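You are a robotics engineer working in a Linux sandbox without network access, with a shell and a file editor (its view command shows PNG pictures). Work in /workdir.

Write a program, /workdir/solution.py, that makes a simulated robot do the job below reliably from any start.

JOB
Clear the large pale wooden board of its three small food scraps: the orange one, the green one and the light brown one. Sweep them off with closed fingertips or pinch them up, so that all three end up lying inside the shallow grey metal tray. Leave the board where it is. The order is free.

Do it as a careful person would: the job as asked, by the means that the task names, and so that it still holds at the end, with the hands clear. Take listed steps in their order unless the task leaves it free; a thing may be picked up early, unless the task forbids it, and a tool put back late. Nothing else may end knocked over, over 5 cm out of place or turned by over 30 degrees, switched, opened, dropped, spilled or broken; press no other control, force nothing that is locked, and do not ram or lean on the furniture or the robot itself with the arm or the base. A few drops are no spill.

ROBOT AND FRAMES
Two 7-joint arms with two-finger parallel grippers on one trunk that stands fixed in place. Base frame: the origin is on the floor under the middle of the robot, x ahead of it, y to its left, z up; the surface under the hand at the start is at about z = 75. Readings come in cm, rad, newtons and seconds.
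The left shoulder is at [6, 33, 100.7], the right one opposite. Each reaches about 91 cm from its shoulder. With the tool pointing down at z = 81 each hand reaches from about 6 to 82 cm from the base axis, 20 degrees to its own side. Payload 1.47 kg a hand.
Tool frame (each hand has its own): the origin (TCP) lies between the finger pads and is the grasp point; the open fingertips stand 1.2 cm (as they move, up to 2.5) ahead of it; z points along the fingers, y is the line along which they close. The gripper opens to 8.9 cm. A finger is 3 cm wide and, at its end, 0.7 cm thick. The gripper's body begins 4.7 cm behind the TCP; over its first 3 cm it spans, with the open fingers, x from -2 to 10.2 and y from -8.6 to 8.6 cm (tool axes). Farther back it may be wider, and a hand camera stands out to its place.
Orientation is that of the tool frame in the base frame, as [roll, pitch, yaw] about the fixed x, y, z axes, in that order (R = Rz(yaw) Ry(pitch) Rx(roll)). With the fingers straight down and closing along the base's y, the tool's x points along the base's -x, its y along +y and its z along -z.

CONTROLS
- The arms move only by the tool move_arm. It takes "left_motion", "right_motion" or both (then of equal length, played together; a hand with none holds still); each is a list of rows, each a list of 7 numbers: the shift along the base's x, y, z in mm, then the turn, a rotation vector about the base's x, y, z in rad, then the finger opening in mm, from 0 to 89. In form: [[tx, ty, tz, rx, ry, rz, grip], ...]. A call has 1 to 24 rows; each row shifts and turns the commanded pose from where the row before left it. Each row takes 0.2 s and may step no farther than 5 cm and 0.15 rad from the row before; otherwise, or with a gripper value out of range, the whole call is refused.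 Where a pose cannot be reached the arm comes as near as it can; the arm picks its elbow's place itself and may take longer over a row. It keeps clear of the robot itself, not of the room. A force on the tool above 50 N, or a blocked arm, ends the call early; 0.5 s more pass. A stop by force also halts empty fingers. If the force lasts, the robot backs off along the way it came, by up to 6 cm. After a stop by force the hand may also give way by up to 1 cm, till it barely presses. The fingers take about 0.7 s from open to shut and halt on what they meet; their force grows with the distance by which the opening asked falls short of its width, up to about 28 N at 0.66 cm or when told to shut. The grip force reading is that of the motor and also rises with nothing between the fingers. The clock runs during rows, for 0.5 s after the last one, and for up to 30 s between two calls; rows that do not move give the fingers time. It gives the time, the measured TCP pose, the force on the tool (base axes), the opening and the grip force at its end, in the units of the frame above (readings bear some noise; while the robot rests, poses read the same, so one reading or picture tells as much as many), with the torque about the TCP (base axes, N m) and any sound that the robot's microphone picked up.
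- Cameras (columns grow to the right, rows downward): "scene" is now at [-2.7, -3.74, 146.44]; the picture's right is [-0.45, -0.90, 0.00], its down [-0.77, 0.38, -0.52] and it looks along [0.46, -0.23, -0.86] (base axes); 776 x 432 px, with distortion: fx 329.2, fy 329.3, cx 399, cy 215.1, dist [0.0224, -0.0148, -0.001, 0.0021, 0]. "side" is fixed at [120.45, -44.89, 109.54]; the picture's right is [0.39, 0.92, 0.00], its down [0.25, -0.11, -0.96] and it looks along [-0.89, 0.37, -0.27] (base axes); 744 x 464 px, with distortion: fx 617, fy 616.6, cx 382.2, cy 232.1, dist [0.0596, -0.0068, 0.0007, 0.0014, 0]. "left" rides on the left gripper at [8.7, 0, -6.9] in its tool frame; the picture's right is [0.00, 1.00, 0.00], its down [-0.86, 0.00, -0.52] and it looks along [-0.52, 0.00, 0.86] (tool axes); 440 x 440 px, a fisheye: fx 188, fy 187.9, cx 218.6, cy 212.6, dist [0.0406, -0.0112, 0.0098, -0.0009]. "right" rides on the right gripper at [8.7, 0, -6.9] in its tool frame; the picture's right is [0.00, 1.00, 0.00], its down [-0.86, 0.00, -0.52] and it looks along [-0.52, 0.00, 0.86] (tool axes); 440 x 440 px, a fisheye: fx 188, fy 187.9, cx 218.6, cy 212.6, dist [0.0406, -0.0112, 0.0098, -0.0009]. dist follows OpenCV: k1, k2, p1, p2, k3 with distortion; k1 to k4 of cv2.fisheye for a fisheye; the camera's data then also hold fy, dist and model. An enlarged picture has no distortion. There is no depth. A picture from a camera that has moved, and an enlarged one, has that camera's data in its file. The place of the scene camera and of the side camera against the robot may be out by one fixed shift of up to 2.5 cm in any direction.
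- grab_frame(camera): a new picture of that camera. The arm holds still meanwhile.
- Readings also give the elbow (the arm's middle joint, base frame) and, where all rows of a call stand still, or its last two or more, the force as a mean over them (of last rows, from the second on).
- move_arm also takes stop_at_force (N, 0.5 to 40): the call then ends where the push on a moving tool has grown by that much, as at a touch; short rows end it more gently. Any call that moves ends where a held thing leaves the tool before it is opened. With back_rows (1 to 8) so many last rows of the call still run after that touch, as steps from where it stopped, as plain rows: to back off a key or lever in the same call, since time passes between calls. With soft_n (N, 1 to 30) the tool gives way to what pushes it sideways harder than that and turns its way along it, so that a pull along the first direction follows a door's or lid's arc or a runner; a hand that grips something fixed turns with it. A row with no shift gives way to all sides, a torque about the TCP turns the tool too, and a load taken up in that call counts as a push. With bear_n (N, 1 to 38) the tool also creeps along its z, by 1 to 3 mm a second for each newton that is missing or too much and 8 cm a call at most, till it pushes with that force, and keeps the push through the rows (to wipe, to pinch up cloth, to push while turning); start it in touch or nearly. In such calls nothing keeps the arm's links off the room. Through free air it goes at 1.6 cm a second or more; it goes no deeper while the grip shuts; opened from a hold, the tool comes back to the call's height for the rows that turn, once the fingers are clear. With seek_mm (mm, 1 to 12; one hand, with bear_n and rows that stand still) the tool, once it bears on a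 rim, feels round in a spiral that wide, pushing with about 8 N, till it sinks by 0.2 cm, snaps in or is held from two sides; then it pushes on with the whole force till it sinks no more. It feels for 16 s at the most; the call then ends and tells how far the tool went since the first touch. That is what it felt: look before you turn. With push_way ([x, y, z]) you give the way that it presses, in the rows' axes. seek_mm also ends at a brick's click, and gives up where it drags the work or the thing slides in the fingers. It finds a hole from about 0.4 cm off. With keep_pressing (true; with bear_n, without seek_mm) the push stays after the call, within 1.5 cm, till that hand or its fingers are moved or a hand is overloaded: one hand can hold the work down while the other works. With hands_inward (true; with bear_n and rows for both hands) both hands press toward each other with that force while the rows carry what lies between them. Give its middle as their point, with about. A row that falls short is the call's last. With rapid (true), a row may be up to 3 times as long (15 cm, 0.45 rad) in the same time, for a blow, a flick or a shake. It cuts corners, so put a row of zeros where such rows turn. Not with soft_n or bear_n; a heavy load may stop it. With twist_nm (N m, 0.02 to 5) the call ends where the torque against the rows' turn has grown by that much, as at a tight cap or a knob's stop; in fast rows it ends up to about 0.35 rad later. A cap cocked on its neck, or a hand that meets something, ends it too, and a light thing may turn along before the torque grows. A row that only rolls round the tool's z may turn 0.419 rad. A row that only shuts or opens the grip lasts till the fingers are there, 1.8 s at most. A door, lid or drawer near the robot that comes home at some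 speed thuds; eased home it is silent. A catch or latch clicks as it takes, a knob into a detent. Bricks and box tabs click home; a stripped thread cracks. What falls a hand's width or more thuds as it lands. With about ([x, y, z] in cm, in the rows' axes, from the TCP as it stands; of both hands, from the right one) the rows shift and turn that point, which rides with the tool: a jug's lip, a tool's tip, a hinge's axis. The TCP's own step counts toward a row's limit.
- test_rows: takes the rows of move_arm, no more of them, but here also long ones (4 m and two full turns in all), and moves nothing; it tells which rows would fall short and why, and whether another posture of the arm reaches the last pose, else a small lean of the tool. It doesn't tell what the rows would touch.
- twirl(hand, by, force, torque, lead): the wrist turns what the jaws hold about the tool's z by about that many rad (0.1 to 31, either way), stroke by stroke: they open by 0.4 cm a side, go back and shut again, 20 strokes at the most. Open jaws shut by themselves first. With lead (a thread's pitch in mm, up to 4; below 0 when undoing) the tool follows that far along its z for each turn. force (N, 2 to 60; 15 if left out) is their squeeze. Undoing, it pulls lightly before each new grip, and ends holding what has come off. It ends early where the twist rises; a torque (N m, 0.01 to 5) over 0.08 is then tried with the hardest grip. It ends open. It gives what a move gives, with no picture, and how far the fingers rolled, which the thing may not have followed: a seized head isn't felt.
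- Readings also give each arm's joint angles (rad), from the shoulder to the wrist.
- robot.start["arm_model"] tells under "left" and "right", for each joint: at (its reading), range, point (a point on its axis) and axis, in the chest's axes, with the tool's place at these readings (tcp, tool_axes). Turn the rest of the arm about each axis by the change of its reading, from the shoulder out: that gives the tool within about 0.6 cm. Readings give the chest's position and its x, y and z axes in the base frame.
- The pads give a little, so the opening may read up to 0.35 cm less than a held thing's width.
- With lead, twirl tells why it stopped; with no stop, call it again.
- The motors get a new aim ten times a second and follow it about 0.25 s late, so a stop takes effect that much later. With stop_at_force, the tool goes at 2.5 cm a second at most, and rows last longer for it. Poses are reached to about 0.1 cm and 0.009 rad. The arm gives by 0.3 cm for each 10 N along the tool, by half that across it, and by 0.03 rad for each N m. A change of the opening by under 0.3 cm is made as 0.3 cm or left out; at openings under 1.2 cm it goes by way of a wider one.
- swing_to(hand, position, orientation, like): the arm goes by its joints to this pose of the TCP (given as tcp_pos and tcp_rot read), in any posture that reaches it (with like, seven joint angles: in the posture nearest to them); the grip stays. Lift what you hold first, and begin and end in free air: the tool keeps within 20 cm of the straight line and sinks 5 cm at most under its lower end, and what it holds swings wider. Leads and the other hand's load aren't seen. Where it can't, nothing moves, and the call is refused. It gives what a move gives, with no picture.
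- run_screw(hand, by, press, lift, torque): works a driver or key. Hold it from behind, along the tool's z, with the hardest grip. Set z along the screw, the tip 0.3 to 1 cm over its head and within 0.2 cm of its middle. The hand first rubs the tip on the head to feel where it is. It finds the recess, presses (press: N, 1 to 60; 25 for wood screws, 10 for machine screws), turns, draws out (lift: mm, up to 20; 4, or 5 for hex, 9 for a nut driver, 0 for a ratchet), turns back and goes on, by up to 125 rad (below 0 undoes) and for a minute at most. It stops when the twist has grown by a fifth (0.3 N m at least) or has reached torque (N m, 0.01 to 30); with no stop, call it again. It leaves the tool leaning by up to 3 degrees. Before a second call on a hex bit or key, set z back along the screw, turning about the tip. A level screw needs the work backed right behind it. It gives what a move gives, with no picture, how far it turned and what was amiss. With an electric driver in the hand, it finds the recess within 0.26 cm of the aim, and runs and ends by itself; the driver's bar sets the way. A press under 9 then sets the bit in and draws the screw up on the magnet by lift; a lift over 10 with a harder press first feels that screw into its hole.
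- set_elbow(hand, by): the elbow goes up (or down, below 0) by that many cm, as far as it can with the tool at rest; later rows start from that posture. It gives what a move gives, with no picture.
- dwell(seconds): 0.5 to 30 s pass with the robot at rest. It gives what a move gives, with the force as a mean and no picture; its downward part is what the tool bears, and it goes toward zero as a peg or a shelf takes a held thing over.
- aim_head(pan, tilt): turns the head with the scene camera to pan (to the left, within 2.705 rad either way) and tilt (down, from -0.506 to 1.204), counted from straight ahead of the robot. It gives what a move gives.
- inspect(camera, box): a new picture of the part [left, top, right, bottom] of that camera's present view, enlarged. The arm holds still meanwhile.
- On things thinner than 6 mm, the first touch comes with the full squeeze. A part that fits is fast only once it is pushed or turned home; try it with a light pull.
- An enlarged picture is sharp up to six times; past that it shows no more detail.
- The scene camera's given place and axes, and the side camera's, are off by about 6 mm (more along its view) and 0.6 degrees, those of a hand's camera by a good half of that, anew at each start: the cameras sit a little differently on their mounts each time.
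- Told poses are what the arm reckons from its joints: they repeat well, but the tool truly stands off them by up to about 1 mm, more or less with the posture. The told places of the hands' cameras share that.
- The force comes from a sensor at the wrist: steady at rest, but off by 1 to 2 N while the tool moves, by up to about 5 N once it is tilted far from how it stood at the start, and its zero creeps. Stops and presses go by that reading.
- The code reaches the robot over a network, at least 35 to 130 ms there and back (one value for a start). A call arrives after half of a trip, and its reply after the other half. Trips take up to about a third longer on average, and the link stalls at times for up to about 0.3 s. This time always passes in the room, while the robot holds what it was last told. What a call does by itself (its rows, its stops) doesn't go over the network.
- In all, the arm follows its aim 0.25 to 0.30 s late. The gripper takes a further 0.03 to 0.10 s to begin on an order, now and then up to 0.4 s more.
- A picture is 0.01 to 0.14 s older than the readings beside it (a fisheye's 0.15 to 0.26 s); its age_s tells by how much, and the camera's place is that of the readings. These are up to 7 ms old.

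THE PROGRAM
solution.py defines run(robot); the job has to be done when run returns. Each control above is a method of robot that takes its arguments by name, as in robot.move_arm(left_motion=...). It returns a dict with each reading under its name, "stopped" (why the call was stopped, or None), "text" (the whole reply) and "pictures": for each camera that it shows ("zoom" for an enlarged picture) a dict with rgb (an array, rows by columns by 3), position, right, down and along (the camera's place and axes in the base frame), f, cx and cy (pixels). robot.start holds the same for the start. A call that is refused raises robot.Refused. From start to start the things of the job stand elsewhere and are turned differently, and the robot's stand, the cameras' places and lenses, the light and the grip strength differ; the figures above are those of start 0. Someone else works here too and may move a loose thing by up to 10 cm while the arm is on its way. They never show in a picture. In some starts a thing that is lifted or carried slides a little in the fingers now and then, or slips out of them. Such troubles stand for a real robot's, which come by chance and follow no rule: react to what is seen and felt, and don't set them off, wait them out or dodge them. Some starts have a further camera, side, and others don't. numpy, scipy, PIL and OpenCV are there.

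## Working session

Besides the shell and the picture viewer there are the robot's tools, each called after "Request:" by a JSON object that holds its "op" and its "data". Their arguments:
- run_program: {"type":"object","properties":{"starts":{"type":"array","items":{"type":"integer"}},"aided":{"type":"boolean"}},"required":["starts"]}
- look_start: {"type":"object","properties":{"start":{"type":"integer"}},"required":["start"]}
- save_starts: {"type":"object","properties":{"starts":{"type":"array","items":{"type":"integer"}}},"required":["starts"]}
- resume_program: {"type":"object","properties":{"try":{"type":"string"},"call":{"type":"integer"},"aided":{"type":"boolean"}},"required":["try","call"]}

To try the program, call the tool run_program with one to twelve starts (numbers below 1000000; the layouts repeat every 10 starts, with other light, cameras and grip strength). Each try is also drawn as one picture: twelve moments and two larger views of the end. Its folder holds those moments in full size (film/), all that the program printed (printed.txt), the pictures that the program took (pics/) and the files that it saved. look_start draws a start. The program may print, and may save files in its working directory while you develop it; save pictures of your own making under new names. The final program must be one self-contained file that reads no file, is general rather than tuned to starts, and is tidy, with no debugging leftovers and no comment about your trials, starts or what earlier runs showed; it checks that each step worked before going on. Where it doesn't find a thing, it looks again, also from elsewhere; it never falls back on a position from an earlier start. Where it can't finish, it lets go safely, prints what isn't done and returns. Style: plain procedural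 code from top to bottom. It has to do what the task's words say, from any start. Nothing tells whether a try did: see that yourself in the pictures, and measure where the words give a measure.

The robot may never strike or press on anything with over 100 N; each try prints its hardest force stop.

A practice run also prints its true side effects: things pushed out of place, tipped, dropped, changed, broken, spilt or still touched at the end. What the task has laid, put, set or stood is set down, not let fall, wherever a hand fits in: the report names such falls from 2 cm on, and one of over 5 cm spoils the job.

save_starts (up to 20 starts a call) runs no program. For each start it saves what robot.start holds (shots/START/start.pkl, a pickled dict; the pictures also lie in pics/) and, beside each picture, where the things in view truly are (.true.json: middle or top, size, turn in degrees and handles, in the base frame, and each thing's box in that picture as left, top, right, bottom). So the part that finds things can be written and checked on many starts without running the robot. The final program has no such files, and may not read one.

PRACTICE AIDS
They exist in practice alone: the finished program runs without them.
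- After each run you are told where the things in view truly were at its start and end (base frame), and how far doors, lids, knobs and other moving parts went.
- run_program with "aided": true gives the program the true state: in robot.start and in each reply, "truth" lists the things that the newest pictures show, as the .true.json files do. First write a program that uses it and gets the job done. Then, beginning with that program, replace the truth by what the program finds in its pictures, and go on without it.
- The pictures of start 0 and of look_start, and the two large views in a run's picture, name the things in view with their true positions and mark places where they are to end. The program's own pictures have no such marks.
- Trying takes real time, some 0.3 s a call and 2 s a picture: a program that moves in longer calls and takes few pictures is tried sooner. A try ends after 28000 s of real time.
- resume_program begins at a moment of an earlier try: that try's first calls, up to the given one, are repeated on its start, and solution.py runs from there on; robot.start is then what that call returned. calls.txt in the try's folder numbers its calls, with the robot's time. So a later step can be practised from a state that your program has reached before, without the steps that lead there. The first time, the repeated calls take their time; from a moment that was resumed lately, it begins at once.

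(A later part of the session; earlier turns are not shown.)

Request:
{"op": "run_program", "data": {"starts": [0], "aided": true}}

```text
start 0: the program ran to its end; ended at 50 s after 48 calls; force stops 0; side effects: none; picture: runs/002_start0/film.png
truly, at the start (base frame, cm): orange peel scrap middle [47.5, 15.5, 78.8], turned 90.0 degrees; cookie sheet middle [47.9, -31.0, 76.0], turned -10.0 degrees; potato scrap middle [52.7, 6.6, 78.7], turned 91.0 degrees; lime scrap middle [59.4, 18.4, 78.7], turned 90.0 degrees; orange middle [70.3, -27.5, 78.8]; apple middle [75.0, -20.3, 78.8], turned 90.0 degrees; fruit bowl middle [75.0, -25.0, 78.6], turned 90.0 degrees; apple middle [79.1, -27.3, 78.8], turned -170.0 degrees; spare shelf board middle [57.5, 10.5, 76.5], turned -180.0 degrees; water bill envelope middle [52.0, 48.0, 75.2], turned 96.0 degrees
truly, at the end (base frame, cm): orange peel scrap middle [47.5, 15.5, 78.8], turned 90.0 degrees; cookie sheet middle [47.9, -31.0, 76.0], turned -10.0 degrees; potato scrap middle [52.7, 6.6, 78.7], turned 91.0 degrees; lime scrap middle [59.4, 18.4, 78.7], turned 90.0 degrees; spare shelf board middle [57.5, 10.5, 76.5], turned -180.0 degrees; apple middle [75.0, -20.3, 78.8], turned 90.0 degrees; orange middle [70.3, -27.5, 78.8]; fruit bowl middle [75.0, -25.0, 78.6], turned 90.0 degrees; apple middle [79.1, -27.3, 78.8], turned -170.0 degrees; calculator TOTAL key middle [74.3, 34.7, 76.8], slid to -0.0 (shut 0.0, open 0.2)
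truly, parts that move: calculator TOTAL key slides from 0 (shut) to 2 (open) mm: -0 at the start, -0 to -0 on the way, -0 at the end; calculator PLUS key slides from 0 (shut) to 2 (open) mm: -0 at the start, -0 to -0 on the way, -0 at the end; calculator TIMES key slides from 0 (shut) to 2 (open) mm: -0 at the start, -0 to -0 on the way, -0 at the end; calculator MINUS key slides from 0 (shut) to 2 (open) mm: -0 at the start, -0 to -0 on the way, -0 at the end; calculator 3 key slides from 0 (shut) to 2 (open) mm: -0 at the start, -0 to -0 on the way, -0 at the end; calculator 00 key slides from 0 (shut) to 2 (open) mm: -0 at the start, -0 to -0 on the way, -0 at the end; calculator CLEAR key slides from 0 (shut) to 2 (open) mm: -0 at the start, -0 to -0 on the way, -0 at the end; calculator 6 key slides from 0 (shut) to 2 (open) mm: -0 at the start, -0 to -0 on the way, -0 at the end
tre': [70.3, -27.5, 78.8], 'corners': [[66.9, -26.0, 78.2], [68.2, -30.7, 78.5], [73.5, -29.3, 79.5], [72.3, -24.6, 78.3]], 'top_z': 82.5}, {'name': 'fruit bowl', 'centre': [75.0, -25.0, 78.6], 'size': [24.0, 22.8, 7.1], 'yaw': 90.0, 'tilt': 0, 'foot_top_z': [75.0, 82.1]}, {'name': 'apple', 'centre': [79.1, -27.3, 78.8], 'size': [7.5, 7.5, 6.6], 'yaw': -170.0, 'tilt': 0, 'foot_top_z': [75.5, 82.1]}, {'name': 'calculator TOTAL key', 'centre': [74.3, 34.7, 76.8], 'handles': [[74.3, 34.7, 77.1]], 'moves': 'slides', 'axis': [0.0, 0.0, -1.0], 'now': -0.0, 'shut_open': [0.0, 0.2]}]}
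1.57 -32 {'stopped': None, 'text': 'left hand would fall short: row 1 (row 1: the arm is stretched; short by 5.0 cm and 0.244 rad; no clear posture reaches the last pose from here; it does with the tool turned by [-0.367, -0.367, 0.0] rad about the base axes)', 'left hand would fall short': 'row 1 (row 1: the arm is stretched; short by 5.0 cm and 0.244 rad; no clear posture reaches the last pose from here; it does with the tool turned by [-0.367, -0.367, 0.0] rad about the base axes)', 'truth': [{'name': 'orange peel scrap', 'centre': [47.5, 15.5, 78.8], 'size': [3.4, 2.4, 1.6], 'yaw': 90.0, 'tilt': 5, 'foot_top_z': [77.8, 79.7]}, {'name': 'cookie sheet', 'centre': [47.9, -31.0, 76.0], 'size': [23.0, 33.0, 2.0], 'yaw': -10.0, 'tilt': 0, 'foot_top_z': [75.0, 77.0]}, {'name': 'potato scrap', 'centre': [52.7, 6.6, 78.7], 'size': [3.4, 2.4, 1.6], 'yaw': 91.0, 'tilt': 13, 'foot_top_z': [77.5, 79.9]}, {'name': 'lime scrap', 'centre': [59.4, 18.4, 78.7], 'size': [3.4, 2.4, 1.6], 'yaw': 90.0, 'tilt': 8, 'foot_top_z': [77.6, 79.8]}, {'name': 'spare shelf board', 'centre': [57.5, 10.5, 76.5], 'size': [36.0, 42.0, 3.0], 'yaw': -180.0, 'tilt': 0, 'foot_top_z': [75.0, 78.0]}, {'name': 'apple', 'centre': [75.0, -20.3, 78.8], 'size': [7.5, 7.5, 6.6], 'yaw': 90.0, 'tilt': 0, 'foot_top_z': [75.5, 82.1]}, {'name': 'orange', 'centre': [70.3, -27.5, 78.8], 'corners': [[66.9, -26.0, 78.2], [68.2, -30.7, 78.5], [73.5, -29.3, 79.5], [72.3, -24.6, 78.3]], 'top_z': 82.5}, {'name': 'fruit bowl', 'centre': [75.0, -25.0, 78.6], 'size': [24.0, 22.8, 7.1], 'yaw': 90.0, 'tilt': 0, 'foot_top_z': [75.0, 82.1]}, {'name': 'apple', 'centre': [79.1, -27.3, 78.8], 'size': [7.5, 7.5, 6.6], 'yaw': -170.0, 'tilt': 0, 'foot_top_z': [75.5, 82.1]}, {'name': 'calculator TOTAL key', 'centre': [74.3, 34.7, 76.8], 'handles':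 [[74.3, 34.7, 77.1]], 'moves': 'slides', 'axis': [0.0, 0.0, -1.0], 'now': -0.0, 'shut_open': [0.0, 0.2]}]}
```

```bash
cd /workdir/runs/002_start0; ls . pics | head -80 | tr '\n' ' '; echo; cut -c1-330 printed.txt | sed "s/, 'truth.*//" | head -150
```

```text
.: calls.txt film film.png pics printed.txt solution.py  pics: 000_left.json 000_left.png 000_right.json 000_right.png 000_scene.json 000_scene.png 000_side.json 000_side.png 003_left.json 003_left.png 004_zoom.json 004_zoom.png 007_left.json 007_left.png 008_zoom.json 008_zoom.png 010_left.json 010_left.png 011_zoom.json 011_zoom.png 
dict_keys(['orange peel scrap', 'cookie sheet', 'potato scrap', 'lime scrap', 'orange', 'apple', 'fruit bowl', 'spare shelf board', 'water bill envelope'])
right [ 35 -45 105] -> [34.99, -45.01, 104.99] [-3.141, 0.002, 3.141] 8.89 0.0 [0.2, -0.2, 0.1] None 2.4 []
time_s: 2.4
left_tcp_pos: [40.82, 21.75, 109.0]
left_tcp_rot: [-3.142, 0.0, -3.141]
left_ft_force: [-0.3, -0.2, 0.0]
left_moment: [0.03, -0.04, 0.01]
left_opening: 8.89
left_gripper_force: 0.1
left_joint angles: [0.641, -0.393, -0.26, 2.061, -0.099, 1.463, -2.731]
left_elbow: [1.59, 38.01, 129.71]
right_tcp_pos: [34.99, -45.01, 104.99]
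right_tcp_rot: [-3.141, 0.002, 3.141]
right_ft_force: [0.2, -0.2, 0.1]
right_moment: [0.03, 0.02, 0.0]
right_opening: 8.89
right_gripper_force: 0.0
right_joint angles: [-2.121, 1.117, 2.335, 2.248, -0.726, 1.78, -2.733]
right_elbow: [-3.69, -56.08, 116.81]
right joints allow a turn about the tool's z of: [6.283, -0.873]
chest position: [0.01, 0.01, 100.68]
chest axes: [[1.0, -0.0002, -0.0001], [0.0002, 1.0, 0.0], [0.0001, 0.0, 1.0]]
head pan, tilt: [-0.463, 1.03]
dict_keys(['stopped', 'text', 'time_s', 'left_tcp_pos', 'left_tcp_rot', 'left_ft_force', 'left_moment', 'left_opening', 'left_gripper_force', 'left_joint angles', 'left_elbow', 'right_tcp_pos', 'right_tcp_rot', 'right_ft_force', 'right_moment', 'right_opening', 'right_gripper_force', 'right_joint angles', 'right_elbow', "right j
left [52.7  6.6 85.7] -> [52.83, 6.62, 85.76] [3.14, -0.002, -3.141] 8.89 0.1 [0.1, 0.0, 0.4] None 4.6 []
{'position': array([44.1 ,  6.7 , 92.67]), 'right': array([2.0e-04, 1.0e+00, 1.8e-03]), 'down': array([ 0.8574, -0.0011,  0.5146]), 'along': array([ 0.5146,  0.0014, -0.8574]), 'f': 1004.2, 'cx': 223.2, 'cy': 234.4, 'age_s': 0.176, 'rgb': (440, 440, 3)}
5.34 times; it has an f, cx and cy of its own
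left [59.4 18.4 85.7] -> [59.32, 18.33, 85.57] [-3.14, -0.002, 3.14] 8.89 0.1 [-0.2, -0.4, 0.2] None 6.0 []
{'position': array([50.66, 18.5 , 92.6 ]), 'right': array([8.e-04, 1.e+00, 2.e-04]), 'down': array([ 8.571e-01, -8.000e-04,  5.152e-01]), 'along': array([ 5.152e-01, -3.000e-04, -8.571e-01]), 'f': 1004.2, 'cx': 223.2, 'cy': 234.4, 'age_s': 0.188, 'rgb': (440, 440, 3)}
5.34 times; it has an f, cx and cy of its own
left [47.5 15.5 85.8] -> [47.42, 15.63, 85.91] [3.142, 0.005, -3.14] 8.89 0.1 [-0.3, 0.0, 0.0] None 7.5 []
{'position': array([38.73, 15.67, 92.85]), 'right': array([-8.e-04,  1.e+00, -1.e-04]), 'down': array([8.537e-01, 8.000e-04, 5.208e-01]), 'along': array([ 5.208e-01,  4.000e-04, -8.537e-01]), 'f': 1004.2, 'cx': 223.2, 'cy': 234.4, 'age_s': 0.176, 'rgb': (440, 440, 3)}
5.34 times; it has an f, cx and cy of its own
left [52.5 -2.5 85. ] -> [52.6, -2.53, 84.98] [3.138, 0.0, -3.14] 8.89 0.1 [0.3, 1.1, -0.3] None 9.2 []
left [52.5 -2.5 82. ] -> [52.53, -2.61, 82.08] [3.14, -0.002, -3.141] 8.89 0.1 [-0.3, 0.0, 0.2] None 10.8 []
left [52.5 -2.5 78. ] -> [52.5, -2.59, 79.24] [-3.14, 0.0, -3.142] 8.89 0.1 [0.1, -0.1, 0.7] stopped in row 13 (left hand): the force on the tool changed by as much as was asked; the commanded pose now lies on the row's line, as far along as the tool got 15.9 []
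left [52.5 -2.5 82. ] -> [52.4, -2.47, 81.99] [-3.14, 0.0, -3.142] 6.99 0.0 [-0.2, 0.0, 0.1] None 16.7 []
left [52.5 -2.5 78. ] -> [52.47, -2.46, 79.9] [-3.14, 0.0, -3.142] 6.99 0.3 [-0.3, -0.1, 0.5] stopped in row 11 (left hand): the force on the tool changed by as much as was asked; the commanded pose now lies on the row's line, as far along as the tool got 20.6 []
left [52.5 -2.5 82. ] -> [52.46, -2.46, 82.0] [-3.14, 0.0, -3.142] 5.51 0.0 [-0.3, 0.0, 0.0] None 22.0 []
left [52.5 -2.5 78. ] -> [52.56, -2.49, 80.24] [-3.142, 0.0, -3.142] 5.51 0.0 [-0.4, -0.3, 0.6] stopped in row 9 (left hand): the force on the tool changed by as much as was asked; the commanded pose now lies on the row's line, as far along as the tool got 25.6 []
left [52.5 -2.5 82. ] -> [52.42, -2.48, 81.89] [-3.142, -0.001, -3.142] 4.52 0.1 [-0.2, -0.1, -0.2] None 26.3 []
left [52.5 -2.5 78. ] -> [52.46, -2.52, 80.38] [-3.142, 0.0, -3.142] 4.52 0.1 [-0.3, 0.0, 0.6] stopped in row 9 (left hand): the force on the tool changed by as much as was asked; the commanded pose now lies on the row's line, as far along as the tool got 29.9 []
left [52.5 -2.5 82. ] -> [52.5, -2.52, 81.99] [-3.142, 0.0, -3.142] 3.51 0.0 [-0.3, -0.1, -0.1] None 31.2 []
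left [52.5 -2.5 78. ] -> [52.55, -2.49, 80.49] [-3.142, 0.0, -3.142] 3.51 0.2 [-0.2, -0.1, 0.6] stopped in row 8 (left hand): the force on the tool changed by as much as was asked; the commanded pose now lies on the row's line, as far along as the tool got 34.6 []
left [52.5 -2.5 82. ] -> [52.47, -2.44, 81.92] [-3.142, 0.0, -3.142] 2.39 0.1 [-0.2, 0.0, -0.3] None 35.3 []
left [52.5 -2.5 78. ] -> [52.51, -2.5, 80.55] [-3.142, 0.0, -3.142] 2.39 0.0 [-0.3, -0.1, 0.6] stopped in row 8 (left hand): the force on the tool changed by as much as was asked; the commanded pose now lies on the row's line, as far along as the tool got 38.7 []
left [52.5 -2.5 82. ] -> [52.53, -2.48, 81.96] [-3.14, 0.002, -3.142] 1.48 0.1 [-0.2, 0.0, 0.1] None 40.0 []
left [52.5 -2.5 78. ] -> [52.5, -2.47, 80.54] [-3.142, 0.0, -3.142] 1.48 0.1 [-0.3, 0.0, 0.5] stopped in row 8 (left hand): the force on the tool changed by as much as was asked; the commanded pose now lies on the row's line, as far along as the tool got 43.3 []
left [52.5 -2.5 82. ] -> [52.5, -2.55, 81.96] [-3.142, 0.0, -3.142] 0.0 22.3 [0.0, 0.0, 0.0] None 44.6 []
left [52.5 -2.5 78. ] -> [52.49, -2.55, 80.43] [-3.142, 0.0, -3.142] 0.0 22.3 [-0.4, 0.1, 0.6] stopped in row 9 (left hand): the force on the tool changed by as much as was asked; the commanded pose now lies on the row's line, as far along as the tool got 48.1 []
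time_s: 48.1
left_tcp_pos: [52.49, -2.55, 80.43]
left_tcp_rot: [-3.142, 0.0, -3.142]
left_ft_force: [-0.4, 0.1, 0.6]
left_moment: [0.0, -0.04, 0.01]
left_opening: 0.0
left_gripper_force: 22.3
left_joint angles: [0.686, 0.576, -0.038, 1.733, 0.028, 0.833, -2.506]
left_elbow: [21.91, 20.32, 122.41]
right_tcp_pos: [34.97, -45.02, 105.0]
right_tcp_rot: [-3.141, 0.0, 3.141]
right_ft_force: [-0.6, -0.4, 0.0]
right_moment: [0.05, -0.1, 0.0]
right_opening: 8.89
right_gripper_force: 0.1
right_joint angles: [-2.119, 1.117, 2.335, 2.246, -0.728, 1.784, -2.733]
right_elbow: [-3.69, -56.08, 116.81]
left joints allow a turn about the tool's z of: [1.047, -6.109]
chest position: [0.01, 0.01, 100.68]
chest axes: [[1.0, 0.0, 0.0], [0.0, 1.0, 0.0], [0.0, 0.0, 1.0]]
head pan, tilt: [-0.463, 1.03]
stopped in row 9 (left hand): the force on the tool changed by as much as was asked; the commanded pose now lies on the row's line, as far along as the tool got
left [52.5 -2.5 85. ] -> [52.5, -2.45, 85.0] [-3.142, 0.0, -3.142] 4.0 0.0 [-0.5, -0.1, -0.5] None 49.1 []
0 -20 {'stopped': None, 'text': 'every row is in reach', 'every row is in reach': ''
0 -24 {'stopped': None, 'text': 'every row is in reach', 'every row is in reach': ''
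0 -28 {'stopped': None, 'text': 'every row is in reach', 'every row is in reach': ''
0 -32 {'stopped': None, 'text': 'left hand would fall short: row 1 (row 1: the arm is stretched; short by 5.0 cm and 0.0 rad; no clear posture reaches the last pose from here; it does with the tool turned by [-0.524, 0.0, 0.0] rad about the base axes)', 'left hand would fall short': 'row 1 (row 1: the arm is stretched; short by 
-1.57 -20 {'stopped': None, 'text': 'left hand would fall short: row 1 (row 1: joint 7 at its end (1 is at the shoulder); short by 2.4 cm and 0.175 rad; another posture of the arm reaches the last pose)', 'left hand would fall short': 'row 1 (row 1: joint 7 at its end (1 is at the shoulder); short by 2.4 cm and 0.175 rad; anothe
-1.57 -24 {'stopped': None, 'text': 'left hand would fall short: row 1 (row 1: joint 7 at its end (1 is at the shoulder); short by 3.4 cm and 0.227 rad; another posture of the arm reaches the last pose)', 'left hand would fall short': 'row 1 (row 1: joint 7 at its end (1 is at the shoulder); short by 3.4 cm and 0.227 rad; anothe
-1.57 -28 {'stopped': None, 'text': 'left hand would fall short: row 1 (row 1: joint 7 at its end (1 is at the shoulder); short by 4.9 cm and 0.279 rad; another posture of the arm reaches the last pose)', 'left hand would fall short': 'row 1 (row 1: joint 7 at its end (1 is at the shoulder); short by 4.9 cm and 0.279 rad; anothe
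-1.57 -32 {'stopped': None, 'text': 'left hand would fall short: row 1 (row 1: joint 7 at its end (1 is at the shoulder); short by 7.2 cm and 0.349 rad; no clear posture reaches the last pose from here; it does with the tool turned by [-0.367, -0.367, 0.0] rad about the base axes)', 'left hand would fall short': 'row 1 (row 1: j
1.57 -20 {'stopped': None, 'text': 'every row is in reach', 'every row is in reach': ''
1.57 -24 {'stopped': None, 'text': 'every row is in reach', 'every row is in reach': ''
1.57 -28 {'stopped': None, 'text': 'every row is in reach', 'every row is in reach': ''
1.57 -32 {'stopped': None, 'text': 'left hand would fall short: row 1 (row 1: the arm is stretched; short by 5.0 cm and 0.244 rad; no clear posture reaches the last pose from here; it does with the tool turned by [-0.367, -0.367, 0.0] rad about the base axes)', 'left hand would fall short': 'row 1 (row 1: the arm is stretched; s
```

```bash
cd /workdir/runs/002_start0; python3 -c "
import cv2,numpy as np
a=np.hstack([cv2.imread(f'pics/{n}_left.png') for n in ('003','007','010')])
b=np.hstack([cv2.imread(f'pics/{n}_zoom.png') for n in ('004','008','011')])
cv2.imwrite('/workdir/pics/a.png',np.vstack([a,b]))"; ls film; cat calls.txt | head -12 | cut -c1-200
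```

```text
00_0s.png
01_6s.png
02_13s.png
03_13s.png
04_18s.png
05_23s.png
06_30s.png
07_35s.png
08_41s.png
09_41s.png
10_48s.png
11_50s.png
1 2.4 s move_arm
2 4.6 s move_arm
3 4.6 s grab_frame
4 4.7 s inspect
5 6.0 s move_arm
6 6.1 s grab_frame
7 6.1 s inspect
8 7.5 s move_arm
9 7.6 s grab_frame
10 7.6 s inspect
11 9.2 s move_arm
12 10.8 s move_arm
```

View /workdir/pics/a.png

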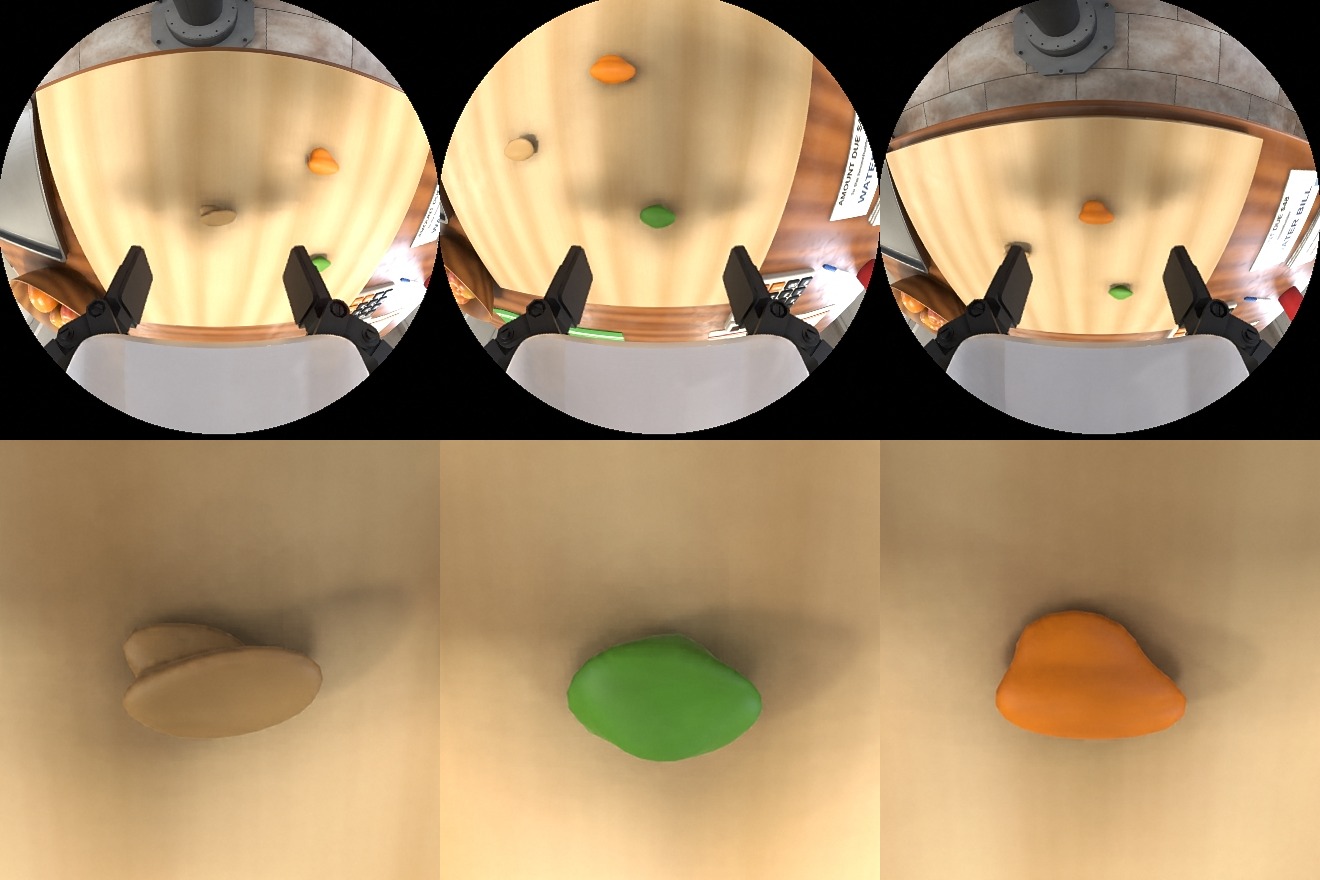

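View /workdir/runs/002_start0/film.png

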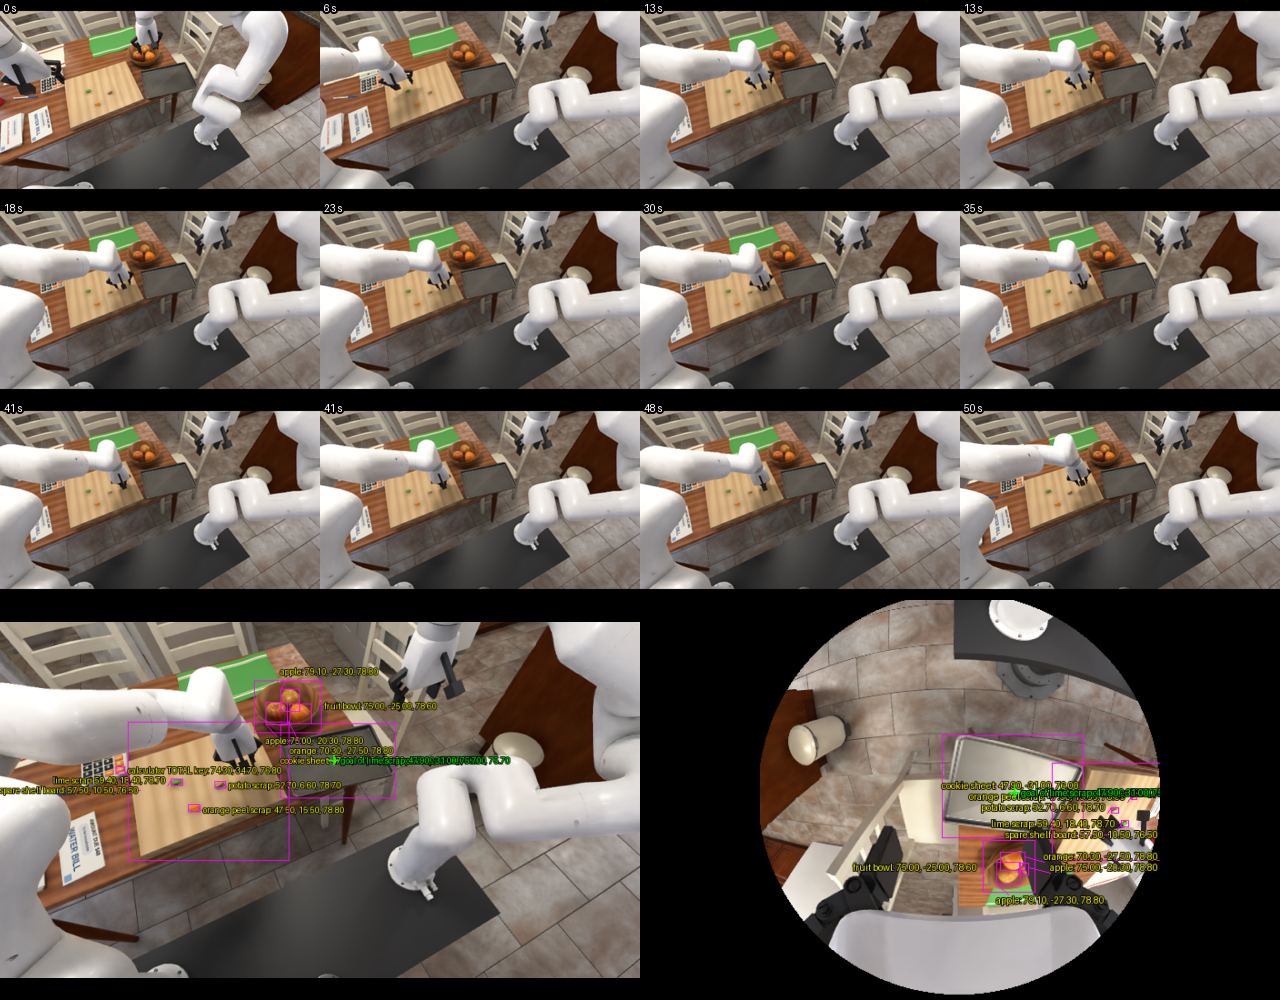

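```bash
cd /workdir; cat > dev/cam.py <<'E'
import numpy as np, cv2, json, pickle, glob
def project(pic, P):
    d = np.asarray(P,float) - np.asarray(pic['position'])
    x, y, z = d@np.asarray(pic['right']), d@np.asarray(pic['down']), d@np.asarray(pic['along'])
    k = pic.get('dist')
    if pic.get('model') == 'fisheye':
        r = np.hypot(x,y)+1e-9; t = np.arctan2(r,z); t2=t*t
        s = t*(1+t2*(k[0]+t2*(k[1]+t2*(k[2]+t2*k[3]))))/r
        a,b = x*s,y*s
    else:
        z=np.maximum(z,1e-3); a,b = x/z,y/z
        if k is not None:
            r2=a*a+b*b; s=1+r2*(k[0]+r2*(k[1]+r2*k[4]))
            a,b = a*s+2*k[2]*a*b+k[3]*(r2+2*a*a), b*s+k[2]*(r2+2*b*b)+2*k[3]*a*b
    return np.stack([pic['f']*a+pic['cx'], pic.get('fy',pic['f'])*b+pic['cy']],-1)
def ortho(pic,x0,x1,y0,y1,z,res):
    X,Y=np.meshgrid(np.arange(x1,x0,-res),np.arange(y1,y0,-res),indexing='ij')
    uv=project(pic,np.stack([X,Y,np.full_like(X,z)],-1)).astype(np.float32)
    return cv2.remap(pic['rgb'],uv[...,0],uv[...,1],cv2.INTER_LINEAR)
def load(path):
    p=json.load(open(path+'.json')); p['rgb']=cv2.imread(path+'.png')[...,::-1].copy()
    for k in ('position','right','down','along'): p[k]=np.array(p[k])
    return p
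E
python3 - <<'E'
import sys; sys.path.insert(0,'/workdir/dev')
from cam import *
from scipy.optimize import least_squares
for i in range(20):
    s=pickle.load(open(f'/workdir/shots/{i}/start.pkl','rb'))
    out=[]
    for cam in ('scene','left','right'):
        p=s['pictures'][cam]
        th={t['name']:t for t in json.load(open(f'/workdir/shots/{i}/pics/000_{cam}.true.json'))['things']}
        if 'lime scrap' not in th: out.append(None); continue
        c=np.array(th['lime scrap']['centre'])
        o=ortho(p,c[0]-6,c[0]+6,c[1]-6,c[1]+6,c[2],0.05).astype(float)
        g=o[...,1]-o[...,0]
        m=g>0.3*g.max()
        r,cc=np.nonzero(m)
        out.append((round(6-r.mean()*.05,2),round(6-cc.mean()*.05,2)))
    print(i,[tuple(map(float,o)) if o else None for o in out])
E
```

```text
0 [(0.66, -1.62), (-0.03, -0.15), (0.43, 0.4)]
1 [(0.72, 1.02), (-0.38, -0.4), (0.51, 0.23)]
2 [(0.09, 0.91), (-0.37, -0.06), (-0.3, 0.55)]
3 [(1.01, -1.61), (0.15, -0.48), (0.35, -0.56)]
4 [(-2.74, -0.09), (0.65, -0.7), (0.34, 1.03)]
5 [(-2.05, 1.42), (0.14, -0.11), (0.18, -0.16)]
6 [(-0.86, -1.28), (0.11, 0.23), (-0.11, -0.11)]
7 [(0.81, 1.26), (0.11, -0.12), (-0.06, -0.26)]
8 [(0.86, -0.03), (-0.05, 0.27), (0.18, 0.15)]
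9 [(-2.53, 0.57), (0.55, 0.05), (-0.46, -0.18)]
10 [(2.31, -0.53), (-0.09, -0.69), (0.52, 0.24)]
11 [(-2.81, 1.73), (0.02, 0.21), (0.75, 1.55)]
12 [(-1.62, -1.21), (-0.29, 0.17), (-0.1, -0.71)]
13 [(-3.03, -0.23), (-0.6, 0.05), (0.06, -0.34)]
14 [(0.45, -0.37), (0.11, 0.06), (-0.01, -0.1)]
15 [(-1.44, 0.38), (0.44, -0.3), (-0.09, -0.21)]
16 [(-1.58, -1.65), (-0.37, -0.11), (0.8, -0.5)]
17 [(-0.08, -0.58), (0.54, 0.04), (0.62, 0.39)]
18 [(-2.52, 0.28), (0.1, -0.08), (-0.09, -0.07)]
19 [(-3.1, -0.38), (0.24, 0.21), (0.07, -0.59)]
```

```bash
cd /workdir; cat > solution.py <<'E'
import numpy as np, cv2
from scipy.spatial.transform import Rotation as Rot

def down(yaw):
    return Rot.from_euler('z', yaw) * Rot.from_euler('xyz', [np.pi, 0, np.pi])
def tip(o):
    return np.interp(o,[0,1.5,2.4,3.5,4.5,5.5,7,8.9],[2.43,2.54,2.55,2.49,2.38,2.24,1.9,1.24])
def project(pic, P):
    d = np.asarray(P,float) - np.asarray(pic['position'])
    x, y, z = d@np.asarray(pic['right']), d@np.asarray(pic['down']), d@np.asarray(pic['along'])
    k = pic.get('dist')
    if pic.get('model') == 'fisheye':
        r = np.hypot(x,y)+1e-9; t = np.arctan2(r,z); t2=t*t
        s = t*(1+t2*(k[0]+t2*(k[1]+t2*(k[2]+t2*k[3]))))/r
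        a,b = x*s,y*s
    else:
        z=np.maximum(z,1e-3); a,b = x/z,y/z
    return np.stack([pic['f']*a+pic['cx'], pic.get('fy',pic['f'])*b+pic['cy']],-1)

def run(robot):
    st = dict(robot.start)
    T = {}
    def upd(r):
        st.update(r)
        for t in r.get('truth',[]):
            if 'scrap' in t['name'] or 'sheet' in t['name'] or 'board' in t['name']:
                if t['name'] in T and np.linalg.norm(np.subtract(T[t['name']]['centre'],t['centre']))>0.5: print('   moved',t['name'],T[t['name']]['centre'],t['centre'],t['yaw'],t['tilt'])
                T[t['name']] = t
        return r
    upd(robot.start)
    def rows_to(hand, pos, R, grip, step=4.0, n=None):
        p = np.array(st[hand+'_tcp_pos']); R0 = Rot.from_euler('xyz', st[hand+'_tcp_rot'])
        d = np.array(pos)-p; w = (R*R0.inv()).as_rotvec()
        n = n or int(max(1, np.ceil(np.linalg.norm(d)/step), np.ceil(np.linalg.norm(w)/0.13)))
        return [list(d*10/n)+list(w/n)+[grip]]*n
    def rep(tag,hand,r):
        print(tag, r[hand+'_tcp_pos'], r[hand+'_opening'], r[hand+'_gripper_force'], r[hand+'_ft_force'], (r['stopped'] or '')[:150], r['time_s'], r.get('sound',''))
    def go(tag,hand, pos, R, grip, step=4.0, **kw):
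        rows = rows_to(hand, pos, R, grip, step)
        for i in range(0,len(rows),24):
            r = upd(robot.move_arm(**{hand+'_motion': rows[i:i+24]}, **kw))
            if r['stopped']: break
        rep(tag,hand,r)
        return r
    def survey():
        go('park','left',[40,38,108],down(0),89)
        p = upd(robot.grab_frame(camera='scene'))['pictures']['scene']
        b = np.array(T['spare shelf board']['centre'])
        uv = project(p, b+np.array([[22,25,0],[-22,25,0],[22,-25,0],[-22,-25,0]]))
        upd(robot.inspect(camera='scene', box=[int(v) for v in (*uv.min(0),*uv.max(0))]))
        upd(robot.grab_frame(camera='right'))
        go('look','left',[b[0]+3,b[1],101],down(0),89)
        upd(robot.grab_frame(camera='left'))
    go('park','right', [42,-42,108], down(0), 89)
    upd(robot.aim_head(pan=-0.12,tilt=0.98))
    survey()
    k=0
    for n in ('potato scrap','orange peel scrap','lime scrap'):
      for attempt in range(3):
        for look in range(3):
            c = np.array(T[n]['centre']); yaw=np.radians(T[n]['yaw'])
            yaw=(yaw+0.6)%np.pi-0.6
            go('hover','left', c+[0,0,7], down(yaw), 55)
            upd(robot.grab_frame(camera='left'))
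            upd(robot.inspect(camera='left', box=[158,152,278,272]))
            if np.linalg.norm(c-T[n]['centre'])<0.5: break
        go('near','left', c+[0,0,3.8], down(yaw), 55)
        r=go('touch','left', c+[0,0,0.5], down(yaw), 55, step=0.25, stop_at_force=2.5)
        r=upd(robot.move_arm(left_motion=[[0,0,4.2,0,0,0,55],[0,0,0,0,0,0,55],[0,0,0,0,0,0,0]])); rep('close','left',r)
        p=np.array(r['left_tcp_pos'])
        p[2]=78+2.55+1.3
        r=go('lift','left', p, down(yaw), 0, step=0.7)
        upd(robot.grab_frame(camera='left'))
        t=np.array(T['cookie sheet']['centre'])
        spot=np.array([t[0]+[-5,0.5,-2][k], t[1]+[9,9,3.5][k] if abs(abs(T['cookie sheet']['yaw'])-90)>30 else t[1]+[6,6,0][k], p[2]])
        r=go('carry','left', spot, down(yaw), 0, step=2.5)
        upd(robot.grab_frame(camera='right'))
        upd(robot.grab_frame(camera='left'))
        upd(robot.grab_frame(camera='scene'))
        if r['left_opening']<1 or r['stopped']:
            go('up','left', np.array(r['left_tcp_pos'])+[0,0,6], down(yaw), 55)
            survey()
            continue
        spot[2]=79
        go('lower','left', spot, down(yaw), 0, step=1.5)
        spot[2]=77
        r=go('set','left', spot, down(yaw), 0, step=0.15, stop_at_force=2)
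        r=upd(robot.move_arm(left_motion=[[0,0,0.5,0,0,0,42],[0,0,0,0,0,0,42],[0,0,0,0,0,0,42]])); rep('open','left',r)
        spot[2]=86
        go('up','left', spot, down(yaw), 42, step=2.5)
        upd(robot.grab_frame(camera='left'))
        k+=1
        break
    go('back','left',[45,0,100],down(0.8),89)
    survey()
E
cp solution.py dev/aided1.py
```

```text
(no output)
```

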